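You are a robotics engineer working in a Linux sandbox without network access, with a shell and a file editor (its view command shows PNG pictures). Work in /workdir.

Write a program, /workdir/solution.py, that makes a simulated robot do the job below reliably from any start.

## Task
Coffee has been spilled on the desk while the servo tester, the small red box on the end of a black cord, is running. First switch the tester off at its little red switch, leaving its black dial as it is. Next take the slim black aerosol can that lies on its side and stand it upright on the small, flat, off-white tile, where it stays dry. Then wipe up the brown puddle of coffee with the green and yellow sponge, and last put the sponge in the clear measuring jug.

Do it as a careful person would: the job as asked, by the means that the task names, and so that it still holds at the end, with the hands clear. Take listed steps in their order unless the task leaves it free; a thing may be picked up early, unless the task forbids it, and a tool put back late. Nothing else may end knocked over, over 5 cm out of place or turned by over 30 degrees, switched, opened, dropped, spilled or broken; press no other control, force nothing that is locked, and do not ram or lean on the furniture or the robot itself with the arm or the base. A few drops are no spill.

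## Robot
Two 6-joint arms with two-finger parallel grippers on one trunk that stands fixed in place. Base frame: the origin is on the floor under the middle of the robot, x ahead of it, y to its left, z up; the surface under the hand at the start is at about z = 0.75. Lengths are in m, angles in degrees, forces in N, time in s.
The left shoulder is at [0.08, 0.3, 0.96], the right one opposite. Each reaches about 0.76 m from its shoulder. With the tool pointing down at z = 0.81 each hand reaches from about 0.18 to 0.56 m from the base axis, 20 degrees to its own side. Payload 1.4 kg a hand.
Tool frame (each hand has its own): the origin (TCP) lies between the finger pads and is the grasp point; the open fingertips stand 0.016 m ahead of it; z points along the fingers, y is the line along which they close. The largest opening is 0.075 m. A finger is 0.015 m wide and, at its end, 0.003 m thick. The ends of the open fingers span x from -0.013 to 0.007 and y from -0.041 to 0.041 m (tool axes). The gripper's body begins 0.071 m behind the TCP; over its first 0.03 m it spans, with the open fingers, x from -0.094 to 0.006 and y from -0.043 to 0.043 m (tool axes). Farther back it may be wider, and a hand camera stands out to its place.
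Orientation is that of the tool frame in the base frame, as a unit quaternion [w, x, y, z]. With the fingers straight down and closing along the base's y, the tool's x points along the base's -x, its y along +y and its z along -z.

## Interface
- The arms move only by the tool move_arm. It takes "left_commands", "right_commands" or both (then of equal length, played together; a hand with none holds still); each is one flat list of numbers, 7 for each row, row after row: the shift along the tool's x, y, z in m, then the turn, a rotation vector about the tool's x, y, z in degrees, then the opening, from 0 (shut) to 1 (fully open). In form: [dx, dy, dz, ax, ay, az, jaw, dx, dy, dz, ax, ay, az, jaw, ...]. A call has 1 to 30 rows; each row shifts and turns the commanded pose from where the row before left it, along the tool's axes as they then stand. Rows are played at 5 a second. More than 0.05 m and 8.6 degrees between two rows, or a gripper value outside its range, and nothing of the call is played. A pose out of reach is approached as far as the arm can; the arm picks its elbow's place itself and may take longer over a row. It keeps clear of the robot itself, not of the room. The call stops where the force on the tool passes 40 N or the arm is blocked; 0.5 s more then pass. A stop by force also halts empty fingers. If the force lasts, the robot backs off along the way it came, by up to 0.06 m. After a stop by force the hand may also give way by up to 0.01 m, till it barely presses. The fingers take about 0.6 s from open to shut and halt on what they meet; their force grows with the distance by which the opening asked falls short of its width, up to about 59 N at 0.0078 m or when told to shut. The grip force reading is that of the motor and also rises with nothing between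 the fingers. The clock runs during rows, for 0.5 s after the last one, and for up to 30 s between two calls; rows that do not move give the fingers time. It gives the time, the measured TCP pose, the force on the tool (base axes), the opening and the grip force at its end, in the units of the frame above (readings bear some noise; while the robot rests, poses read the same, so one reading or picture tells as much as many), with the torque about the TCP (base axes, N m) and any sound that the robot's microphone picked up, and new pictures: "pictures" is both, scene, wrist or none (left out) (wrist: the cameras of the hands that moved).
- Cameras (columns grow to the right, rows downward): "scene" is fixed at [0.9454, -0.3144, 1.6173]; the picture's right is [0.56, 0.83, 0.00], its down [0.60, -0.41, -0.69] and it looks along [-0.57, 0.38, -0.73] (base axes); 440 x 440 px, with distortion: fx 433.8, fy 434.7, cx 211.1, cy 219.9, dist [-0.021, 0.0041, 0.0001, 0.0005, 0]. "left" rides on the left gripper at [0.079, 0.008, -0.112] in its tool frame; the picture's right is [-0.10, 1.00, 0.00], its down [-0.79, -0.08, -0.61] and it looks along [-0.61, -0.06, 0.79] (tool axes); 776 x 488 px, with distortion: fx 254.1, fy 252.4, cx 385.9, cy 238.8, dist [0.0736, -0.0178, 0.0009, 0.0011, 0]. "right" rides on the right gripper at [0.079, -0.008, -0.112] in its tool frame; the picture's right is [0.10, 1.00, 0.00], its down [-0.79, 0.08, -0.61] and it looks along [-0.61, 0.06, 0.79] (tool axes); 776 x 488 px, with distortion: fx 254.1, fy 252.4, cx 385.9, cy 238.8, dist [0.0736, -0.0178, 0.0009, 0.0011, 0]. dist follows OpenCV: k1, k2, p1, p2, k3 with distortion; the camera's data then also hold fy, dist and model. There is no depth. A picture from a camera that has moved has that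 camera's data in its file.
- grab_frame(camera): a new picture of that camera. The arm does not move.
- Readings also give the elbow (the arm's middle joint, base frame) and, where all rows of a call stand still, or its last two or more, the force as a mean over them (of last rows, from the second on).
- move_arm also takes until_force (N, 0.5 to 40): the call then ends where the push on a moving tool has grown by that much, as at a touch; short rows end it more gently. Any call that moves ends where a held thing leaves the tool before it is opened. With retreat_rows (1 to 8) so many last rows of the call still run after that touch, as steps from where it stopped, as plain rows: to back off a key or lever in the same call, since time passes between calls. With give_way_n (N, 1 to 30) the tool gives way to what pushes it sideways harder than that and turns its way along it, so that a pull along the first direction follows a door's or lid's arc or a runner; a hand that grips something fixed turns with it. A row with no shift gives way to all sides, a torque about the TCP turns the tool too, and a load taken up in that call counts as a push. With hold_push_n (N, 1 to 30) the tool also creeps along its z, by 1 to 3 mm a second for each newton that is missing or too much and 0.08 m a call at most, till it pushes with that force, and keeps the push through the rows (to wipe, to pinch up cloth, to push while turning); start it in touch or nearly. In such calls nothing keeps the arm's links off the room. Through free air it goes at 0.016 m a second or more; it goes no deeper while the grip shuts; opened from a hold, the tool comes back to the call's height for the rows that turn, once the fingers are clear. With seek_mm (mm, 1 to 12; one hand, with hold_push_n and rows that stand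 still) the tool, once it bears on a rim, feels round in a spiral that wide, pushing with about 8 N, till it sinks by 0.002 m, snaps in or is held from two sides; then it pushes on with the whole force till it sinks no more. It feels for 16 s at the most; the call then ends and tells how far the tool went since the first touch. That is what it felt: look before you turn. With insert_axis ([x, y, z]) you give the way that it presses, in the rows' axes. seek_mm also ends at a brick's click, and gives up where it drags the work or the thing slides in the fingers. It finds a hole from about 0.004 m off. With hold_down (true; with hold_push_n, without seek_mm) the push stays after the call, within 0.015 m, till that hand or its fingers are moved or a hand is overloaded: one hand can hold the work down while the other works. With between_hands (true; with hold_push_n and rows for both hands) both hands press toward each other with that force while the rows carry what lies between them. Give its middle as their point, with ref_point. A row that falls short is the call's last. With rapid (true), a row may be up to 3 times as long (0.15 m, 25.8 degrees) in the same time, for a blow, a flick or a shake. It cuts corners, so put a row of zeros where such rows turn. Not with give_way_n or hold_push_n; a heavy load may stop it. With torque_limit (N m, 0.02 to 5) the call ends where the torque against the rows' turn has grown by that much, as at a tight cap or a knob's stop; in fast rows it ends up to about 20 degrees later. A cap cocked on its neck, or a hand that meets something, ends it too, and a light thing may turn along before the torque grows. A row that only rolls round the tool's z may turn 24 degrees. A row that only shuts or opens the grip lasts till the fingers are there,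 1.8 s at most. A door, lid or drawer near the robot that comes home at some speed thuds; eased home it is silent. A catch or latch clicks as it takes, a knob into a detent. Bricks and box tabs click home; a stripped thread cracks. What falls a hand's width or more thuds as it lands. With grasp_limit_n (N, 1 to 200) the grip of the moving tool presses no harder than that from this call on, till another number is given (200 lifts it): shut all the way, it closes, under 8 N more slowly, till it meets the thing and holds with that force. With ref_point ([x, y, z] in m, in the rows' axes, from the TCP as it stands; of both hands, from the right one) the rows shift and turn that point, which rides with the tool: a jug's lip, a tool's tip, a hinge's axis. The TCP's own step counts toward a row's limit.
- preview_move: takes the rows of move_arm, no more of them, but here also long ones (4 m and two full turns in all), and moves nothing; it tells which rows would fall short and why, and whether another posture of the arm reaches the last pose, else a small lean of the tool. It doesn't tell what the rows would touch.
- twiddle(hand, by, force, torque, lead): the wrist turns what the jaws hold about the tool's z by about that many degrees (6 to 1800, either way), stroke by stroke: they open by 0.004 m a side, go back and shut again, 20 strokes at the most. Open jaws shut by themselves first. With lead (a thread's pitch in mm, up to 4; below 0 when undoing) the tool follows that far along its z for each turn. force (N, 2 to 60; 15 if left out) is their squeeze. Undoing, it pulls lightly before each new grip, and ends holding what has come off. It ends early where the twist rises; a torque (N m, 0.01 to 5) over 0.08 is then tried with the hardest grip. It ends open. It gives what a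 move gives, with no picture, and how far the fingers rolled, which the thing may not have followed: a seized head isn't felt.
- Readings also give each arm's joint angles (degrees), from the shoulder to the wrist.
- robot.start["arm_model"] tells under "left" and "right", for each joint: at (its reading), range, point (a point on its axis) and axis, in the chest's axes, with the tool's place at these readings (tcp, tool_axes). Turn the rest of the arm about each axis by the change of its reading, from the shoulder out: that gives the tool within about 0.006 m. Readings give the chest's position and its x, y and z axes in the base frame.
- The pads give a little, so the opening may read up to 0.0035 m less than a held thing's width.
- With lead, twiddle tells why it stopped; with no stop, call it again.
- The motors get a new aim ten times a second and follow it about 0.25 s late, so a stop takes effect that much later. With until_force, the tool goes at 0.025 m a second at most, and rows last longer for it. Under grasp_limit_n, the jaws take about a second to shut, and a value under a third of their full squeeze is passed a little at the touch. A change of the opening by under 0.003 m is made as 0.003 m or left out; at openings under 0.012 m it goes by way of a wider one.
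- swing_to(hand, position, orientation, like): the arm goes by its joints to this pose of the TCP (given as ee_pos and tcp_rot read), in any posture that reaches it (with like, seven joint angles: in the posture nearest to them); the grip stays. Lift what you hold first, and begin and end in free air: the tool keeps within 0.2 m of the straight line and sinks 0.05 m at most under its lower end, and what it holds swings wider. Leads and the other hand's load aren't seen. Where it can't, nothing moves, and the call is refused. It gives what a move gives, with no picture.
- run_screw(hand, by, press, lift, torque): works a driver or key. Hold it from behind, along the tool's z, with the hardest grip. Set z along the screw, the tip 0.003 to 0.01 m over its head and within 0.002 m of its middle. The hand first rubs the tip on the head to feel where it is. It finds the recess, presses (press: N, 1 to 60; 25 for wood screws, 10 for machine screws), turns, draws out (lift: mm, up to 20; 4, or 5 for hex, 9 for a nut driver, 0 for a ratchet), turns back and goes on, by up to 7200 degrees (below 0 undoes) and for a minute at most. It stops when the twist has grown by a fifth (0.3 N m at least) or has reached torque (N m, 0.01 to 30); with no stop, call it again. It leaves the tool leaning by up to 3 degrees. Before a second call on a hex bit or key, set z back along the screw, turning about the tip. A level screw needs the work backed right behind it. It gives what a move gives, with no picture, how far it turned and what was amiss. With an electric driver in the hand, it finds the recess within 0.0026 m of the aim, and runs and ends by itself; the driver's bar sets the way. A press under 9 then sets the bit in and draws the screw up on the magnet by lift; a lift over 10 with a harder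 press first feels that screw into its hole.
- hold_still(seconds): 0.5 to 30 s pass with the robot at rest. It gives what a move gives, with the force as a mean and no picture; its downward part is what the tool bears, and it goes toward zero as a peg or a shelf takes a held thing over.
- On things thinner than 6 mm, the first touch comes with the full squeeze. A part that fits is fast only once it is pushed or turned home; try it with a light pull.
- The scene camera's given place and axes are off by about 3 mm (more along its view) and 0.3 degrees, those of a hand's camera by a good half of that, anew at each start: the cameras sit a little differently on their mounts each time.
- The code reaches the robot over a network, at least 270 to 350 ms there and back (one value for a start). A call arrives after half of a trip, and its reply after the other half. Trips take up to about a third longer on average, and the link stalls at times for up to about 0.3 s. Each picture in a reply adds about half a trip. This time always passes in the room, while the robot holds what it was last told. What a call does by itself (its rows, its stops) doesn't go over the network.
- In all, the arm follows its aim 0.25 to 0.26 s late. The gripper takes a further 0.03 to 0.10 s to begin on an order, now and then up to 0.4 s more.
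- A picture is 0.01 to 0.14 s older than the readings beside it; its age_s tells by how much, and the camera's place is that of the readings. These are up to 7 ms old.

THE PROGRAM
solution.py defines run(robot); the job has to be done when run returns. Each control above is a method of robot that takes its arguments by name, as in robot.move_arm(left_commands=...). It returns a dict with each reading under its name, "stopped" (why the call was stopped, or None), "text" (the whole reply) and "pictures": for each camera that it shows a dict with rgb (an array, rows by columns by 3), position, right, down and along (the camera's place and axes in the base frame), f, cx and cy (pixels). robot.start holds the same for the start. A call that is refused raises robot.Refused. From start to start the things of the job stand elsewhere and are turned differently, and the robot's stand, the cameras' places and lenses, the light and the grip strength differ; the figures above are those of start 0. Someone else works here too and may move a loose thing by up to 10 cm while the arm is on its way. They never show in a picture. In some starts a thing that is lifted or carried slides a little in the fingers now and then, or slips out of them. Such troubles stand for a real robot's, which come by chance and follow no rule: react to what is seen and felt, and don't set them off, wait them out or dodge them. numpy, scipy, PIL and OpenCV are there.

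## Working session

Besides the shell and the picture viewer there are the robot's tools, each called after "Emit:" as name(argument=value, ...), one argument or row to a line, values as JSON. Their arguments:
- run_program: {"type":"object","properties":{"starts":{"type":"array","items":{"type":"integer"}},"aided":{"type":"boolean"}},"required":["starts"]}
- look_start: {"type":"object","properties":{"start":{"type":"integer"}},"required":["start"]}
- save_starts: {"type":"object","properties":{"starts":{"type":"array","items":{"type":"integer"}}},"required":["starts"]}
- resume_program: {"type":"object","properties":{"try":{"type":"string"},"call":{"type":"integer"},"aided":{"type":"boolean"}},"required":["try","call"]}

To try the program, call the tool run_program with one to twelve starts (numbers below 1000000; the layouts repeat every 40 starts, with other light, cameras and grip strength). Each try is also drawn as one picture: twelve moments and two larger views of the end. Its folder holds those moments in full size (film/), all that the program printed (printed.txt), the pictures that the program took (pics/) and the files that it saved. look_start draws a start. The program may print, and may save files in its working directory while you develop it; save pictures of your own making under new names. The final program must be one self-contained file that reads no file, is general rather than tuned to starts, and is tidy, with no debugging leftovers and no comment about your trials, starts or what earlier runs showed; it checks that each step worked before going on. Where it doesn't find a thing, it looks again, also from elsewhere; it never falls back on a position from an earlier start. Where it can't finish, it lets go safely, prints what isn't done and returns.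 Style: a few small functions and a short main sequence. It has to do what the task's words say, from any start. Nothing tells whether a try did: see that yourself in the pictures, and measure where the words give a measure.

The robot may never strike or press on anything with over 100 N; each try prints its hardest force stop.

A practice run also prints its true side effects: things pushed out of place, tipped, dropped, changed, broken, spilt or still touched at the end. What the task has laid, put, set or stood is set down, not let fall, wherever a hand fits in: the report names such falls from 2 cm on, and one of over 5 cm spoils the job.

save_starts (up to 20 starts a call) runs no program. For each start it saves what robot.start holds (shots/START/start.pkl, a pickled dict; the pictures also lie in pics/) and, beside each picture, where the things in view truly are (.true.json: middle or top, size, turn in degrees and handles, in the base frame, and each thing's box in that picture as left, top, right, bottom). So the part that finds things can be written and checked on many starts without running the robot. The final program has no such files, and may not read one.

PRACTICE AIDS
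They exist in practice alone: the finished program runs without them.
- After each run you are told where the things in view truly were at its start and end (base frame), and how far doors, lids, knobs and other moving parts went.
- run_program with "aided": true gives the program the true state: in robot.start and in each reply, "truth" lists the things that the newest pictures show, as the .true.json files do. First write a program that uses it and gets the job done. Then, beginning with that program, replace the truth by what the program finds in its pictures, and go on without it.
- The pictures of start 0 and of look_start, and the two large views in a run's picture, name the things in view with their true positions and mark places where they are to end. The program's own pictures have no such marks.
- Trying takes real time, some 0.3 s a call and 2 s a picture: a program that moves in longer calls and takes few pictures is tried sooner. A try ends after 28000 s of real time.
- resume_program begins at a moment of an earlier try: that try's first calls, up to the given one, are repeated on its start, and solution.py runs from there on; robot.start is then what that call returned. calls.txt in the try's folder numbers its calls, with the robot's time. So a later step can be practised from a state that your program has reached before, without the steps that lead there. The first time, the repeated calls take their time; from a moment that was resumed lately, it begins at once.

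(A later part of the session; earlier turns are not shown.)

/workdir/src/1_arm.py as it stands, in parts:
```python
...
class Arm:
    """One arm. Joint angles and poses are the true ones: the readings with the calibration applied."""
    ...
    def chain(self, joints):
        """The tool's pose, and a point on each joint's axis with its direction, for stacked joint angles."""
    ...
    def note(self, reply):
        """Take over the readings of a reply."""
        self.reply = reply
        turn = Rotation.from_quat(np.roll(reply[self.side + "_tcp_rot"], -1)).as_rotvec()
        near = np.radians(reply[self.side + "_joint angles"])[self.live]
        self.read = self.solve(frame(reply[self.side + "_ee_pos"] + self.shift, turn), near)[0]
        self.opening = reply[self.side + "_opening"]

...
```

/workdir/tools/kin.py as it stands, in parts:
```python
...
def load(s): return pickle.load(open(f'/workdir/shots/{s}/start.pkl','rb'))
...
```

```bash
cd /workdir && cat > /tmp/v.py <<'E'
exec(open('/workdir/tools/lib.py').read())
for run,side,lo,hi in(('028_start54','left',59,73),('028_start31','left',58,68),('028_start33','left',59,68),('025_start33','right',47,57)):
    L,N=pickle.load(open(f'runs/{run}/log.pkl','rb'));print(run)
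    a=Arm(types.SimpleNamespace(start=L[0]),side)
    for i in range(lo,hi):
        e=L[i]
        if e['call'][0]!='move_arm': continue
        a.note(e);rows=np.reshape(e['call'][1][side+'_commands'],(-1,7))
        q=np.radians(e[side+'_joint angles'])[a.live]
        print(i,len(rows),'t %.1f'%e['t'],np.degrees(q),'solved',np.degrees(a.read-q).round(1),'fk miss',(1000*(a.chain(q)[0][:3,3]-e[side+'_ee_pos'])).round(1),e[side+'_ee_pos'],'moved %.1f'%(1000*np.linalg.norm(rows[:,:3].sum(0))))
E
python3 /tmp/v.py; python3 - <<'E'
import pickle
L,N=pickle.load(open('/workdir/runs/028_start54/log.pkl','rb'))
print(L[67]['text'])
E
```

```text
028_start54
59 30 t 202.5 [ 22.7  69.5  49.8   3.1 106.5  26.2] solved [-0.  -0.   0.1 -0.1  0.  -0.1] fk miss [ 0.1 -0.6  0.5] [0.7083, 0.0603, 0.8232] moved 193.5
60 8 t 205.0 [ 23.5  80.5  29.3  10.2 112.3  57.9] solved [-0.  -0.  -0.1  0.1  0.1  0. ] fk miss [-0.  -0.5 -0.2] [0.7401, 0.036, 0.8361] moved 36.4
62 6 t 207.9 [ 22.6  84.8  27.1   7.7 109.5  56.2] solved [-0.1 -0.2  0.5 -0.4 -0.1  0.1] fk miss [-0.3 -0.4 -0.3] [0.744, 0.0386, 0.8074] moved 22.0
63 3 t 209.5 [ 22.8  86.7  24.7  11.1 109.3  56.1] solved [-0.   0.1 -0.4  0.2 -0.1  0.1] fk miss [-0.2  0.4 -0.6] [0.7368, 0.0374, 0.7912] moved 7.1
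64 5 t 211.5 [ 22.5  84.2  28.1   7.7 109.7  56. ] solved [ 0.   0.  -0.  -0.  -0.2 -0. ] fk miss [0.1 0.5 0.1] [0.7428, 0.0401, 0.8065] moved 20.7
65 3 t 212.9 [ 22.8  84.1  27.8   6.9 109.4  55.9] solved [ 0.   0.   0.1 -0.1  0.   0. ] fk miss [0.1 0.1 0.6] [0.744, 0.0349, 0.8123] moved 10.0
66 3 t 214.4 [ 22.6  85.3  25.6   8.7 109.5  56. ] solved [ 0.  -0.   0.1 -0.   0.1  0.1] fk miss [ 0.2 -0.2  0.5] [0.7442, 0.0382, 0.8085] moved 11.0
67 17 t 218.9 [ 22.8  92.6  20.3   5.2 109.3  56. ] solved [ 0.   0.   0.1 -0.1  0.1 -0. ] fk miss [0.3 0.2 0.7] [0.7457, 0.0337, 0.7712] moved 45.8
68 4 t 221.2 [ 22.9  91.7  21.6   4.9 108.9  56.5] solved [ 0.  -0.   0.  -0.1 -0.1 -0. ] fk miss [-0.1  0.3 -0.4] [0.7451, 0.0311, 0.7746] moved 0.0
69 4 t 223.3 [ 23.   93.3  18.6   8.  108.8  56.1] solved [-0.   0.4 -0.7  0.4 -0.1 -0.1] fk miss [ 0.2 -0.1  0.9] [0.7409, 0.0316, 0.7658] moved 0.0
70 4 t 225.2 [ 23.   92.5  21.4   6.  108.7  56.2] solved [-0.  -0.1  0.3 -0.3  0.  -0. ] fk miss [-0.2 -0.  -0.1] [0.7401, 0.0317, 0.7619] moved 0.0
71 4 t 226.9 [ 23.   93.1  19.9   6.7 108.7  56.3] solved [-0.  -0.1  0.2 -0.1 -0.1 -0.1] fk miss [ 0.  -0.  -0.4] [0.7409, 0.0312, 0.764] moved 0.0
72 11 t 229.9 [ 22.7  92.7  18.6   7.5 109.8  56. ] solved [-0.  -0.2  0.3 -0.2 -0.   0. ] fk miss [-0.3 -0.4 -0.4] [0.7466, 0.0371, 0.7765] moved 27.0
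028_start31
58 30 t 195.8 [ 23.3  80.   29.8  12.2 110.3  55.4] solved [ 0.  -0.1  0.2 -0.1  0.  -0. ] fk miss [ 0.2 -0.1 -0.1] [0.7336, 0.0357, 0.8296] moved 220.7
59 1 t 196.9 [ 23.3  80.1  29.6  12.2 110.3  55.4] solved [ 0.  -0.2  0.5 -0.3 -0.1 -0.1] fk miss [0.4 0.1 0.9] [0.7337, 0.0354, 0.8289] moved 0.0
61 7 t 199.9 [ 23.1  88.4  17.5  14.8 110.6  55.4] solved [ 0.   0.2 -0.4  0.3  0.1  0. ] fk miss [ 0.1 -0.1  0.2] [0.7426, 0.0356, 0.8124] moved 20.6
62 3 t 201.3 [ 23.4  85.6  24.8  13.  110.7  55.4] solved [ 0.  -0.3  0.5 -0.4  0.1 -0.1] fk miss [ 0.   0.3 -0.7] [0.7329, 0.0356, 0.7974] moved 9.7
63 4 t 203.0 [ 23.2  87.4  18.   15.1 111.1  55.6] solved [ 0.  -0.9  1.7 -1.  -0.1  0. ] fk miss [ 0.2  0.4 -0.5] [0.7429, 0.0351, 0.8208] moved 16.2
64 5 t 204.9 [ 23.6  87.2  19.5  16.5 111.2  55.6] solved [-0.  -0.2  0.4 -0.3 -0.1 -0.1] fk miss [-0.3 -0.3 -0.5] [0.735, 0.0342, 0.807] moved 21.2
65 3 t 206.4 [ 23.3  86.2  22.6  13.7 110.5  55.6] solved [-0.1 -0.6  1.1 -0.6 -0.1 -0.1] fk miss [-0.1 -0.6 -0.6] [0.7364, 0.0357, 0.8046] moved 7.4
66 16 t 210.4 [ 23.   89.6  12.8   4.6 111.8  54.7] solved [ 0.  -0.1  0.2 -0.1 -0.   0.1] fk miss [ 0.1  0.7 -0.5] [0.7706, 0.0285, 0.8733] moved 43.7
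67 16 t 212.1 [ 22.9  89.7  13.5   6.5 111.5  54.9] solved [ 0.   1.1 -2.1  1.  -0.1 -0. ] fk miss [0.3 0.4 0.2] [0.7664, 0.0308, 0.8582] moved 188.6
028_start33
59 7 t 203.0 [ 25.6  76.8  33.8  10.4 119.5  58.8] solved [-0.   0.2 -0.3  0.3  0.   0. ] fk miss [-0.2 -0.5  0.5] [0.73, 0.0339, 0.8479] moved 37.3
61 9 t 206.2 [ 25.4  76.8  39.4   4.7 118.2  57.9] solved [-0.  -0.1  0.3 -0.2 -0.1 -0. ] fk miss [ 0.  -0.3 -0.1] [0.7262, 0.0345, 0.8235] moved 12.2
62 2 t 207.4 [ 25.4  76.8  39.4   4.8 118.1  57.8] solved [-0.  -0.  -0.   0.2  0.  -0.1] fk miss [ 0.2 -0.4  0.1] [0.7257, 0.0344, 0.8229] moved 6.3
63 2 t 208.7 [ 25.4  76.8  39.9   4.5 118.1  57.8] solved [ 0.  -0.1  0.2 -0.2  0.1 -0. ] fk miss [ 0.2  0.3 -0.1] [0.7248, 0.0342, 0.8203] moved 2.2
64 14 t 212.3 [ 25.6  82.   37.4   1.9 118.4  57.9] solved [-0.  -0.   0.   0.1  0.1  0. ] fk miss [ 0.  -0.5  0.1] [0.7254, 0.0329, 0.7849] moved 40.3
65 4 t 214.6 [ 25.6  82.2  37.1   0.6 118.5  58.1] solved [ 0.  -0.1  0.2 -0.   0.   0. ] fk miss [0.6 0.3 0.2] [0.7283, 0.0307, 0.7891] moved 0.0
66 4 t 216.0 [ 25.7  82.2  37.    0.5 119.3  58.1] solved [ 0.   0.1 -0.2  0.1  0.1  0.1] fk miss [ 0.   0.4 -0.2] [0.7294, 0.0315, 0.791] moved 0.0
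67 4 t 217.8 [ 25.7  82.1  37.3   0.2 119.3  58.1] solved [ 0.  -0.2  0.4 -0.2  0.  -0. ] fk miss [0.5 0.  0.2] [0.7289, 0.0319, 0.7905] moved 0.0
025_start33
47 6 t 150.9 [ 25.7  82.2  29.3   3.8  76.8 -57.1] solved [-0.  -0.  -0.1  0.1 -0.   0. ] fk miss [-0.1  0.2 -0.4] [0.7281, 0.0235, 0.8362] moved 28.9
49 5 t 154.9 [ 26.3  87.1  25.3   1.8  80.4 -57.4] solved [ 0.   0.1 -0.2  0.2  0.   0. ] fk miss [ 0.2 -0.5 -0.1] [0.7326, 0.0231, 0.8138] moved 22.5
50 3 t 156.3 [ 26.4  87.4  24.2   3.1  80.5 -57.4] solved [ 0.  -0.  -0.   0.2  0.   0. ] fk miss [ 0.5 -0.4  0.1] [0.7315, 0.0237, 0.8139] moved 10.7
51 19 t 160.9 [ 26.6  96.4  14.    2.3  80.4 -57.3] solved [ 0.  -0.4  1.  -0.4 -0.   0. ] fk miss [ 0.6 -0.3  0.6] [0.7332, 0.0278, 0.7846] moved 52.8
52 4 t 163.2 [ 26.7  96.   15.7   1.   80.5 -57.3] solved [ 0.  -0.9  1.9 -0.9  0.   0. ] fk miss [ 0.2 -0.  -0.2] [0.7326, 0.0282, 0.7816] moved 0.0
53 4 t 165.3 [ 26.7  95.9  15.1   2.2  80.6 -57.3] solved [ 0.  -1.   2.1 -1.1  0.1 -0. ] fk miss [0.2 0.  0.2] [0.7322, 0.0276, 0.7828] moved 0.0
54 4 t 167.1 [ 26.7  95.9  15.1   2.3  80.6 -57.3] solved [-0.  -0.2  0.4 -0.1 -0.1 -0.1] fk miss [ 0.2 -0.  -0. ] [0.7321, 0.0276, 0.7827] moved 0.0
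55 4 t 168.7 [ 26.7  95.9  15.1   2.3  80.6 -57.3] solved [-0.  -0.4  0.8 -0.3 -0.1 -0.1] fk miss [0.2 0.1 0.1] [0.7321, 0.0275, 0.7826] moved 0.0
56 4 t 170.5 [ 26.7  96.8  13.6   2.1  81.  -57.5] solved [-0.   1.6 -3.4  1.7 -0.   0. ] fk miss [ 0.1  0.2 -0.6] [0.7341, 0.0269, 0.7849] moved 0.0
t: 218.9
left_ee_pos: [0.7457, 0.0337, 0.7712]
left_tcp_rot: [0.483, -0.324, 0.786, -0.21]
left_contact_force: [6.2, -2.6, -2.9]
left_torque: [0.06, 0.09, -0.09]
left_opening: 0.0648
left_grasp_force: 0.0
left_joint angles: [22.8, 92.6, 0.0, 20.3, 5.2, 109.3, 56.0]
left_elbow: [0.3219, 0.1898, 0.9481]
right_ee_pos: [0.2962, -0.4622, 0.9566]
right_tcp_rot: [0.108, 0.29, 0.95, -0.052]
right_contact_force: [-0.7, 0.6, 1.1]
right_torque: [0.0, 0.03, -0.03]
right_opening: 0.075
right_grasp_force: 0.0
right_joint angles: [-33.3, 0.4, 0.0, 108.8, 57.3, 92.2, 0.4]
right_elbow: [0.0779, -0.312, 1.224]
left joints allow a turn about the tool's z of: [0.0, -60.0]
chest position: [-0.0, -0.0001, 0.9601]
chest axes: [[1.0, 0.0, 0.0001], [0.0, 1.0, 0.0], [-0.0001, 0.0, 1.0]]
```

```bash
cd /workdir; ls; wc -l src/*; cat build.sh; cat src/0_geometry.py src/1_arm.py
```

```text
__pycache__
build.sh
exp
pics
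runs
shots
solution.py
src
start0
tools
viz
   74 src/0_geometry.py
  185 src/1_arm.py
  132 src/2_plan.py
  201 src/3_vision.py
   91 src/4_shapes.py
  196 src/5_things.py
   78 src/6_switch.py
  110 src/7_can.py
  201 src/8_sponge.py
  108 src/9_main.py
   37 src/dev.py
 1413 total
#!/bin/sh
# build.sh [exp files] : development build (with logging; no files = the whole job); build.sh final : the program itself
cd /workdir
if [ "$1" = final ]; then cat src/[0-9]_*.py | sed 's/return tag(.*/return/' | grep -v "^ *tag(" > solution.py
else cat src/[0-9]_*.py | sed 's/^def run(/def main(/' | cat - "$@" src/dev.py > solution.py; fi
python3 -m py_compile solution.py && wc -l solution.py
"""Switch the servo tester off, stand the can on the tile, wipe up the coffee, put the sponge in the jug."""
import itertools
from contextlib import suppress

import cv2
import numpy as np
from scipy.optimize import least_squares
from scipy.spatial.transform import Rotation

DESK = 0.75
X, Y, Z = np.eye(3)


class Trouble(Exception):
    """A step that did not work."""


class NoWay(Trouble):
    """A pose that the arm cannot get to."""


# ---------------------------------------------------------------- geometry

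def unit(v):
    return v / np.linalg.norm(v, axis=-1, keepdims=True)


def frame(position=(0, 0, 0), turn=(0, 0, 0)):
    """4 x 4 poses from positions and rotation vectors; both may be stacked."""
    position, turn = np.broadcast_arrays(np.asarray(position, float), np.asarray(turn, float))
    pose = np.zeros(position.shape[:-1] + (4, 4))
    pose[..., :3, :3] = Rotation.from_rotvec(turn.reshape(-1, 3).copy()).as_matrix().reshape(turn.shape + (3,))
    pose[..., :3, 3], pose[..., 3, 3] = position, 1
    return pose


def turn_of(pose):
    """Rotation vectors of stacked poses."""
    return Rotation.from_matrix(pose[..., :3, :3].reshape(-1, 3, 3)).as_rotvec().reshape(pose.shape[:-2] + (3,))


def carry(pose, points):
    """Points given in a pose's axes, in the axes that the pose is given in."""
    return np.asarray(points, float) @ np.swapaxes(pose[..., :3, :3], -1, -2) + pose[..., None, :3, 3]


def spin(axis, degrees):
    return frame(turn=np.multiply.outer(np.radians(degrees), axis))


def pointing(position, heading, dip, roll=0):
    """Tool poses that point along a heading, dipped below level; at roll 0 the camera is underneath."""
    return frame(position) @ spin(Z, heading) @ spin(Y, np.add(dip, 90)) @ spin(Z, roll)


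def ring(radius, count=24):
    return radius * spin(Z, np.arange(count) * 360.0 / count)[:, :3, 0]


def heading_of(v):
    return np.degrees(np.arctan2(v[..., 1], v[..., 0]))


def grid(*ranges):
    """All combinations of the ranges' values, one column for each range."""
    return np.array(list(itertools.product(*ranges)), float)


def best(scores):
    return np.unravel_index(scores.argmax(), scores.shape)


def raised(pose, height):
    return frame(height * Z) @ pose


# ---------------------------------------------------------------- arms

LAG = np.radians([0.22, 0.8, 0.38, 0.4, 0.38, 0.25])
SAG = np.radians([0, 1.5, 0, 4.5, 10, 0])               # how far each joint yields for each metre of overhang
WRIST = np.array([-0.044, 0, -0.167])                   # where the last two joints' axes cross, in the tool's axes
# Spheres that cover the hand: x, y, z in the tool's axes, radius, and which way each goes as the jaws open.
HAND = np.array([[x, side * y, z, radius, side * slides] for side in (-1, 1) for x, y, z, radius, slides in (
    (0.001, 0.001, 0.011, 0.005, 1), (-0.007, 0.003, -0.012, 0.012, 1), (-0.012, 0.008, -0.045, 0.018, 1),
    (-0.036, 0.005, -0.043, 0.012, 1), (-0.076, 0.008, -0.068, 0.017, 1), (-0.012, 0.025, -0.086, 0.022, 0),
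    (-0.076, 0.025, -0.086, 0.022, 0), (-0.044, 0.0, -0.13, 0.034, 0), (-0.044, 0.008, -0.17, 0.036, 0),
    (0.025, 0.0, -0.13, 0.018, 0), (0.082, 0.008, -0.122, 0.026, 0))])


class Arm:
    """One arm. Joint angles and poses are the true ones: the readings with the calibration applied."""

    def __init__(self, robot, side):
        self.robot, self.side = robot, side
        model, chest = robot.start["arm_model"][side], np.array(robot.start["chest position"])
        self.live = [i for i, (low, high) in enumerate(model["range"]) if high > low]
        self.rest = np.radians(model["at"])[self.live]
        self.low, self.high = np.radians(model["range"])[self.live].T
        self.points = np.array(model["point"])[self.live] + chest
        self.axes = unit(np.array(model["axis"])[self.live])
        self.twists = np.zeros((6, 4, 4))
        self.twists[:, :3, :3] = np.cross(np.eye(3), self.axes[:, None])
        self.twists[:, :3, 3] = np.cross(self.points, self.axes)
        self.rest_tool = frame(model["tcp"] + chest, turn_of(np.array(model["tool_axes"]).T))
        self.errors = np.zeros(15)      # of the joints' zeros, the camera's place and turn on its mount, the TCP's first place
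        self.shift = np.zeros(3)        # of the whole arm, as follows from them
        self.room = None
        self.held = None                # the pose of what the hand holds, in the tool's axes
        self.load = np.zeros((0, 5))    # spheres that cover it
        self.thing = self.taken = None  # what it is, and its pose before it was lifted
        self.grasp = None               # the tool's pose in the thing's axes at that time
        self.jaw = 1.0
        self.note(robot.start)
        self.aim = self.read.copy()
        self.lead = np.zeros(6)         # by what part of its friction lag each motor's aim is ahead
        self.adrift = False             # after a stop the aim is only roughly known

    def chain(self, joints):
        """The tool's pose, and a point on each joint's axis with its direction, for stacked joint angles."""
        angle = (joints - self.rest)[..., None, None]
        steps = np.eye(4) + np.sin(angle) * self.twists + (1 - np.cos(angle)) * (self.twists @ self.twists)
        links = np.stack(list(itertools.accumulate(np.moveaxis(steps, -3, 0), np.matmul)), -3)
        links[..., :3, 3] += self.shift
        points = (links[..., :3, :3] @ self.points[..., None])[..., 0] + links[..., :3, 3]
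        return links[..., -1, :, :] @ self.rest_tool, points, (links[..., :3, :3] @ self.axes[..., None])[..., 0]

    def guess(self, goal):
        """Joint angles that turn the tool as the goal does, in the arm's usual posture."""
        bearing, sense = heading_of(carry(goal, [WRIST])[..., 0, :] - self.points[0]), np.sign(self.axes[0, 2])
        (_, _, zx), (xy, yy, zy), (_, _, zz) = np.moveaxis((spin(Z, -bearing) @ goal)[..., :3, :3], (-2, -1), (0, 1))
        wrist = 1.05 + np.arctan2(-zx, -zz), np.arccos(sense * zy.clip(-1, 1)), sense * np.arctan2(xy, yy)
        return np.stack(np.broadcast_arrays(sense * np.radians(bearing), 0.9, 1.2, *wrist), -1)

    def solve(self, goal, joints=None):
        """Joint angles for stacked tool poses, and their room to the joints' limits (below 0: out of reach)."""
        joints = self.guess(goal) if joints is None else joints + np.zeros(goal.shape[:-2] + (6,))
        for _ in range(25):
            tool, points, axes = self.chain(joints)
            miss = np.concatenate([(goal - tool)[..., :3, 3], 0.2 * turn_of(goal @ np.linalg.inv(tool))], -1)
            if np.abs(miss).max() < 1e-6:
                break
            rates = np.concatenate([np.cross(axes, tool[..., None, :3, 3] - points), 0.2 * axes], -1)
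            step = np.linalg.solve(rates @ np.swapaxes(rates, -1, -2) + 1e-4 * np.eye(6), rates @ miss[..., None])[..., 0]
            joints = np.clip(joints + step / np.maximum(1, np.abs(step).max(-1, keepdims=True) / 0.5), self.low, self.high)
        return joints, np.where(np.abs(miss).max(-1) < 3e-4, np.degrees(self.slack(joints).min(-1)), -90)

    def slack(self, joints):
        """How far each joint's motor is from its limits, and the elbow from being straight."""
        motors = joints - self.errors[:6]
        return np.minimum(motors - self.low - np.radians([0, 0, 15, 0, 0, 0]), self.high - motors) - np.radians(2)

    def offset(self, joints, errors=None):
        """By how much the true joint angles exceed the read ones."""
        tool, points, axes = self.chain(joints)
        overhang = (np.cross(carry(tool, [[-0.04, 0, -0.13]]) - points, -Z) * axes).sum(-1)
        return (self.errors if errors is None else errors)[:6] + SAG * overhang

    def shift_for(self, errors):
        """Whatever the joints' errors, the fingers start close to where they are read; the rest of the arm lies accordingly."""
        return errors[12:] + (self.chain(self.rest)[0] - self.chain(self.rest + self.offset(self.rest, errors))[0])[:3, 3]

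    def lag(self, joints):
        """How far friction keeps each joint short of its aim; for the second joint that grows with the reach."""
        reach = np.linalg.norm((self.chain(joints)[0][:3, 3] - self.points[0])[:2])
        return LAG * [1, reach / 0.55, 1, 1, 1, 1]

    @property
    def joints(self):
        return self.read + self.offset(self.read)

    @property
    def tool(self):
        return self.chain(self.joints)[0]

    def note(self, reply):
        """Take over the readings of a reply."""
        self.reply = reply
        turn = Rotation.from_quat(np.roll(reply[self.side + "_tcp_rot"], -1)).as_rotvec()
        near = np.radians(reply[self.side + "_joint angles"])[self.live]
        self.read = self.solve(frame(reply[self.side + "_ee_pos"] + self.shift, turn), near)[0]
        self.opening = reply[self.side + "_opening"]

    def send(self, aims, pace=1.0, pause=1, **options):
        """Lead the motors' aim through a list of joint angles, then pause some rows; False if the robot stopped short."""
        aims = np.vstack([self.aim, aims])
        steps = np.linalg.inv(self.chain(aims[:-1])[0]) @ self.chain(aims[1:])[0]
        spans = np.max([np.linalg.norm(steps[:, :3, 3], axis=1) / 0.022, np.linalg.norm(turn_of(steps), axis=1) / 0.09,
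                        np.abs(np.diff(aims, axis=0)).max(1) / 0.08], 0)
        clock = np.r_[0, np.cumsum(spans / pace + 1e-6)]
        ticks = np.r_[np.linspace(0, clock[-1], int(clock[-1]) + 2), [clock[-1]] * pause]
        aims = np.stack([np.interp(ticks, clock, angles) for angles in aims.T], 1)
        for first in range(0, len(aims) - 1, 30):
            poses = self.chain(aims[first:first + 31])[0]
            steps = np.linalg.inv(poses[:-1]) @ poses[1:]
            rows = np.c_[steps[:, :3, 3], np.degrees(turn_of(steps)), np.full(len(steps), self.jaw)]
            self.note(self.robot.move_arm(**{self.side + "_commands": rows.ravel().tolist()}, **options))
            self.aim = aims[first + len(rows)]
            if self.reply["stopped"] or "out of reach" in self.reply["text"]:
                self.aim, self.lead, self.adrift = self.read.copy(), np.zeros(6), True
                return False
        return True

    def take_aim(self):
        """Set the motors' aim to where the arm is."""
        position, orientation, like = (self.reply[self.side + key] for key in ("_ee_pos", "_tcp_rot", "_joint angles"))
        with suppress(self.robot.Refused):
            reply = self.robot.swing_to(hand=self.side, position=position, orientation=orientation, like=like)
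            self.aim, self.lead, self.adrift = self.read.copy(), np.zeros(6), False
            self.note(reply)

    def follow(self, path, pace=1.0):
        """Go through a list of joint angles, leading each joint by its friction lag."""
        aims = []
        for before, joints in zip([self.joints, *path], path):
            self.lead = np.clip(self.lead + 8 * (joints - before) / LAG, -1, 1)
            aims.append(joints - self.offset(joints) + self.lead * self.lag(joints))
        return self.send(aims, pace)

    def nudge(self, turns, pace=0.3):
        """Turn some joints by small angles, taking up their friction lag, and let the others rest."""
        lead = np.where(turns == 0, self.lead * [1, 0, 1, 1, 1, 1], 0.8 * np.sign(turns))
        aim, self.lead = self.aim + turns + (lead - self.lead) * self.lag(self.joints), lead
        return self.send([aim], pace)

    def glide(self, *goals, **options):
        """Move the tool in straight lines through poses; False if the robot stopped short."""
        poses = [self.tool]
        for goal in goals:
            start, part = poses[-1], np.linspace(0, 1, 13)[1:, None]
            shift, turn = (goal - start)[:3, 3], turn_of(np.linalg.inv(start) @ goal)
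            poses.extend(frame(part * shift) @ start @ frame(turn=part * turn))
        path = self.solve(np.array(poses[1:]), self.joints)[0]
        if np.abs(self.chain(path)[0] - poses[1:])[:, :3, 3].max() > 0.005:
            raise NoWay(f"the {self.side} arm does not reach far enough")
        return self.follow(path, **options)

    def settle(self, goal, within=0.001):
        """Bring the tool to the goal's place without the second joint, which moves in jumps."""
        for _ in range(4):
            tool, points, axes = self.chain(self.joints)
            rates = np.cross(axes, tool[:3, 3] - points) * np.c_[[1, 0, 1, 1, 1, 0]]
            turns = np.linalg.solve(rates @ rates.T + 0.002 * np.eye(6), rates @ (goal - tool)[:3, 3])
            if np.linalg.norm(turns @ rates) < within:
                break
            self.nudge(np.where(np.linalg.norm(turns[:, None] * rates, axis=1) > within / 3, turns, 0))

    def grip(self, jaw, **options):
        self.jaw = jaw
        self.send([self.aim], pause=3, **options)

    def spheres(self, joints):
        """Centres and radii of spheres that cover the hand, its load and the forearm."""
        tool, points, axes = self.chain(joints)
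        hand = np.vstack([HAND, self.load])
        centres = carry(tool, hand[:, :3] + np.outer(hand[:, 4] * self.opening / 2, Y))
        elbow, wrist = points[..., 2:3, :], points[..., 3:4, :]
        back = (elbow - wrist) * 0.943 + np.cross(wrist - elbow, axes[..., 2:3, :]) * 0.232
        forearm = wrist + back * np.linspace(0, 0.8, 6)[:, None]
        return np.concatenate([centres, points[..., 4:5, :], forearm], -2), np.r_[hand[:, 3], 0.04, 0.047, [0.053] * 5]
```

```bash
cd /workdir; cat src/2_plan.py src/6_switch.py
```

```text
# ---------------------------------------------------------------- planning

CLUTTER = DESK + 0.135      # away from where it works the hand stays above this, clear of whatever lies about
LAMP = 1.228                # to the right of the spill the arm stays below this, clear of the desk lamp
BEAM = np.array([[-0.08, -0.42, 0.80], [0.175, 0.42, 0.877]])     # the robot's own shoulder beam


class Room:
    """What the arms have to keep clear of."""

    def __init__(self, shoulder, spill):
        self.shoulder, self.spill = shoulder[:2], spill
        self.known = False          # till all things are found, the hand stays higher than the jug
        self.posts = {}             # upright cylinders for each thing: x, y, radius, top
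        self.yards = {}             # discs in which the hand may come down to the desk: x, y, radius
        self.views = []             # the pictures from which the arms are calibrated
        self.matches = []           # two of their numbers, and the rays at which they show one spot

    def enter(self, thing, pose):
        """Mark the place that a thing takes up, and the space round it as fit to work in."""
        centres = carry(pose, thing.balls[:, :3])
        self.posts[thing.name] = [(x, y, radius, z + radius) for (x, y, z), radius in zip(centres, thing.balls[:, 3])]
        self.yards[thing.name] = (*carry(pose, [thing.yard[:3]])[0, :2], thing.yard[3])

    def gaps(self, arm, joints, ignore=()):
        """How far each of the arm's spheres is from its surroundings."""
        centres, radii = arm.spheres(joints)
        flat, z = centres[..., :2], centres[..., 2]
        floor, yards = (CLUTTER, self.yards.values()) if self.known else (DESK + 0.15, ())
        inside = np.max([r - np.linalg.norm(flat - [x, y], axis=-1) for x, y, r in [(0, 0, 0.3), *yards]], 0)
        away, rightward = flat - self.shoulder, unit(self.spill[:2] - self.shoulder) @ [[0, -1], [1, 0]]
        apart = np.min([z - DESK, beyond(z - floor, inside), beyond(*np.moveaxis(np.maximum(BEAM[0] - centres, centres - BEAM[1]), -1, 0)),
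                        beyond(LAMP - z, 0.24 - np.linalg.norm(away, axis=-1), 0.09 - away @ rightward)], 0)
        posts = [post for name, group in self.posts.items() if name not in (*ignore, arm.side) for post in group]
        doubt = 0 if arm.errors.any() else 0.015        # an arm that is not yet calibrated keeps farther off
        for x, y, radius, top in [(0.02, 0, 0.05, 2), (*arm.points[0, :2], 0.07, 1.1), *posts]:
            apart = np.minimum(apart, beyond(np.linalg.norm(flat - [x, y], axis=-1) - radius, z - top) - doubt)
        return apart - radii


def beyond(*excesses):
    """Signed distance from a solid, given by how far a point lies beyond each of its faces."""
    excesses = np.array(excesses)
    return np.linalg.norm(excesses.clip(0), axis=0) + excesses.max(0).clip(max=0)


def ease(arm, poses, ignore=()):
    """Joint angles for stacked tool poses, and a figure that is above 0 where they are in reach and clear."""
    joints, slack = arm.solve(poses)
    return joints, np.minimum(slack / 400, arm.room.gaps(arm, joints, ignore).min(-1))


def leeway(arm, *poses, ignore=()):
    """The least ease among several stacks of poses."""
    return np.min(np.broadcast_arrays(*(ease(arm, stack, ignore)[1] for stack in poses)), 0)


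def route(arm, goal):
    """A joint path to the goal that keeps clear: the straight one, bent as little as need be."""
    start, part, rng = arm.joints, np.linspace(0, 1, 33)[1:-1, None], np.random.default_rng(0)
    ends = arm.room.gaps(arm, np.array([start, goal]))
    wanted = np.insert(np.full(ends.shape[1] - len(arm.load), 0.014), len(HAND), np.full(len(arm.load), 0.03))
    needed = np.minimum(wanted, np.minimum(ends[0] + 0.12 * part, ends[1] + 0.12 * (1 - part)) - 0.002)
    waves = np.sin(np.pi * part * np.arange(1, 6)) / np.arange(1, 6)

    def path(bends):
        return start + part * (goal - start) + waves @ bends.reshape(5, 6)

    def faults(bends):
        joints = path(bends)
        tight = (needed - arm.room.gaps(arm, joints)).clip(0)
        return np.r_[0.004 * bends, tight.ravel(), -0.1 * arm.slack(joints).clip(max=0).ravel()]

    for spread in (0, 0.2, 0.2, 0.4, 0.4, 0.8):
        fit = least_squares(faults, spread * rng.normal(size=30), max_nfev=30, ftol=1e-3)
        if fit.fun[30:].max() < 0.006:
            return np.vstack([path(fit.x), goal])
    raise NoWay(f"no free way for the {arm.side} arm")


def travel(arm, goal, pace=1.0):
    """Go to joint angles by a free way."""
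    for _ in range(2):
        if arm.adrift:
            arm.take_aim()
        if arm.follow(route(arm, goal), pace):
            return
        if arm.reply["stopped"]:
            raise Trouble(f"the {arm.side} arm was stopped on its way: {arm.reply['stopped']}")
    raise NoWay(f"the {arm.side} arm fell short of its goal")


def go_to(arm, pose, pace=1.0):
    """Bring the tool to a pose by a free way."""
    joints = arm.solve(pose)[0]
    if np.abs((arm.chain(joints)[0] - pose) * [0.1, 0.1, 0.1, 1]).max() > 0.01 or arm.room.gaps(arm, joints).min() < -0.025:
        raise NoWay(f"the {arm.side} hand does not get to where it is needed")
    travel(arm, joints, pace)


def park(arm):
    """Draw the arm in, off to its own side."""
    outward = 35 * np.sign(arm.points[0, 1])
    joints = arm.solve(frame(arm.points[0] * [1, 1, 0]) @ spin(Z, outward) @ pointing([0.29, 0, 0.96], 0, 75))[0]
    if np.abs(joints - arm.joints).max() > 0.1:
        travel(arm, joints)
    arm.room.posts[arm.side] = [(x, y, radius, z + radius) for (x, y, z), radius in zip(*arm.spheres(arm.joints))][::3]


def viewpoints(arm, target, count, distances=(0.2, 0.26, 0.32, 0.38), dips=range(25, 91, 11), rolls=range(-75, 76, 25)):
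    """Joint angles of free poses that show the target clear of the fingers and their load, as unlike each other as may be."""
    bearing, sides = heading_of(target - arm.points[0]), (0,) if arm.held is None else (-0.65, 0.65)
    heading, dip, roll, distance, side = grid(bearing + np.arange(-45, 46, 15), dips, rolls, distances, sides).T
    sight = unit(np.c_[-0.17 - 0.25 * np.abs(side), side, np.ones(len(side))])
    joints, free = ease(arm, pointing(target, heading, dip, roll) @ frame([-0.079, 0, 0.112] - distance[:, None] * sight))
    joints = joints[(free > (0.012 if arm.held is None else 0.025)) & (arm.slack(joints).min(1) > np.radians(10))]
    if not len(joints):
        return []
    chosen = [joints[np.linalg.norm(joints - np.median(joints, 0), axis=1).argmin()]]
    while len(chosen) < min(count, len(joints)):
        chosen.append(joints[np.linalg.norm((joints[:, None] - chosen) * [2, 1.5, 1.5, 1, 1, 0.5], axis=2).min(1).argmax()])
    order = [arm.joints]
    while chosen:
        order.append(chosen.pop(np.linalg.norm(np.array(chosen) - order[-1], axis=1).argmin()))
    return order[1:]


def round_about(home):
    """Places to look at for something: where it should be, then farther and farther round, but not under the robot."""
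    return [home, *(place for place in home + np.vstack([ring(0.16, 6), ring(0.33, 10)]) if np.hypot(*place[:2]) > 0.25)]


# ---------------------------------------------------------------- the switch

PIVOT = frame([-0.0215, 0.0165, 0])     # of the lever, in the tester's axes
LEVER = block(ring(0.0033, 12), (0, 0), 0.008, 0.022, step=0.002, ends=[1])


def lever_is_off(views, tester):
    on, off = (refine(views, LEVER, tester.pose @ PIVOT @ spin(X, lean), [0.0004] * 3 + [0] * 3)[1] for lean in (22, -22))
    tag('lever', '', on=on, off=off)
    return off > on


def plan_squeeze(arm, tester):
    """A pose of the tool, in the tester's axes, with one finger behind the lever's tip and the other low beside the box.
    Gives it with the opening and the least of its margins."""
    heading, dip, roll, depth, gape = grid(range(-59, -10, 3), range(20, 41, 2), range(-52, -31, 2), (0.007, 0.009, 0.0105), (0.06, 0.065)).T
    squeezes = pointing([0, -0.007, 0.0176], heading, dip, roll) @ frame(np.c_[0.0055 - depth / 2, gape / 2 - 0.0073, -depth])
    along, beside, height = carry(squeezes @ frame(np.outer(gape / 2, Y)), [[0.006, 0, 0.016]])[:, 0].T
    margins = np.array([beside - 0.022, height + 0.028, 0.012 - 0.35 * along, 0.014 - depth,
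                        carry(squeezes, [[0.082, 0, -0.122]])[:, 0, 2] - 0.002]).clip(max=0.007)
    squeezes, gape, margins = (column[margins.min(0) > -0.003] for column in (PIVOT @ squeezes, gape, margins.T))
    poses = tester.pose @ squeezes
    free = leeway(arm, raised(poses, 0.02), raised(poses, 0.04), ignore=["tester"])
    margins = np.c_[margins, arm.solve(poses)[1] / 2500, free + 0.004].clip(max=0.007)
    choice = np.argmax(margins.min(1) + 0.1 * margins.sum(1) - 0.02 * gape - 0.001 * np.abs(squeezes[:, 0, 1]) - 0.0003 * squeezes[:, 2, 2])
    tag('plan', 'squeeze ' + arm.side, hdr=np.round([heading_of(squeezes[choice, :3, 2]), -np.degrees(np.arcsin(squeezes[choice, 2, 2])), np.degrees(np.arctan2(squeezes[choice, 2, 1], -squeezes[choice, 2, 0])), 1000 * gape[choice]]), margins=np.round(1000 * margins[choice], 1))
    return squeezes[choice], gape[choice], margins[choice].min()


def shut_on_lever(arm):
    """Close the fingers by steps till the switch clicks. Where they jam, a slight lift lets the box turn in them."""
    start = arm.tool
    for jaw in (0.66, 0.52, 0.44, 0.37):
        arm.grip(jaw)
        tag('shut', '', width=arm.opening, force=arm.reply[arm.side + "_grasp_force"], up=arm.tool[2, 3] - start[2, 3])
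        if "click" not in arm.reply["text"] and arm.opening > 0.075 * jaw + 0.005:
            arm.glide(raised(start, 0.04 * (0.7 - jaw)), pace=0.15)
            tag('shut', 'lift', width=arm.opening, force=arm.reply[arm.side + "_grasp_force"], up=arm.tool[2, 3] - start[2, 3])
        if "click" in arm.reply["text"]:
            return
    arm.glide(start, pace=0.15)


def squeeze(arm, tester):
    """The box slides if the lever is merely pushed, so the lever is squeezed toward the box's side."""
    grasp, gape, margin = plan_squeeze(arm, tester)
    if margin < -0.004:
        raise Trouble("the switch is out of reach")
    arm.grip(gape / 0.075, grasp_limit_n=20)
    go_to(arm, raised(tester.pose @ grasp, 0.06))
    confirm(arm, tester)
    pose = tester.pose @ grasp
    move(arm, raised(pose, 0.036), pace=0.3)
    arm.settle(raised(pose, 0.034))
    move(arm, raised(pose, -0.002), pace=0.15)
    tag('down', '', arm=arm, want=pose)
    if arm.tool[2, 3] < pose[2, 3] + 0.009:
        shut_on_lever(arm)
        arm.grip(gape / 0.075)
    move(arm, raised(arm.tool, 0.06))


def switch_off(job):
    arm, tester = engage(job, job.right), job.tester
    if lever_is_off(find(arm, tester), tester):
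        return
    margin = plan_squeeze(arm, tester)[2]
    if margin < 0.0035:     # near the end of its reach the other arm may do better
        arm = engage(job, job.left)
        find(arm, tester)
        if plan_squeeze(arm, tester)[2] < margin:
            arm = engage(job, job.right)
            find(arm, tester)
    squeeze(arm, tester)
    if not lever_is_off(find(arm, tester), tester):
        raise Trouble("the lever does not go over")
```

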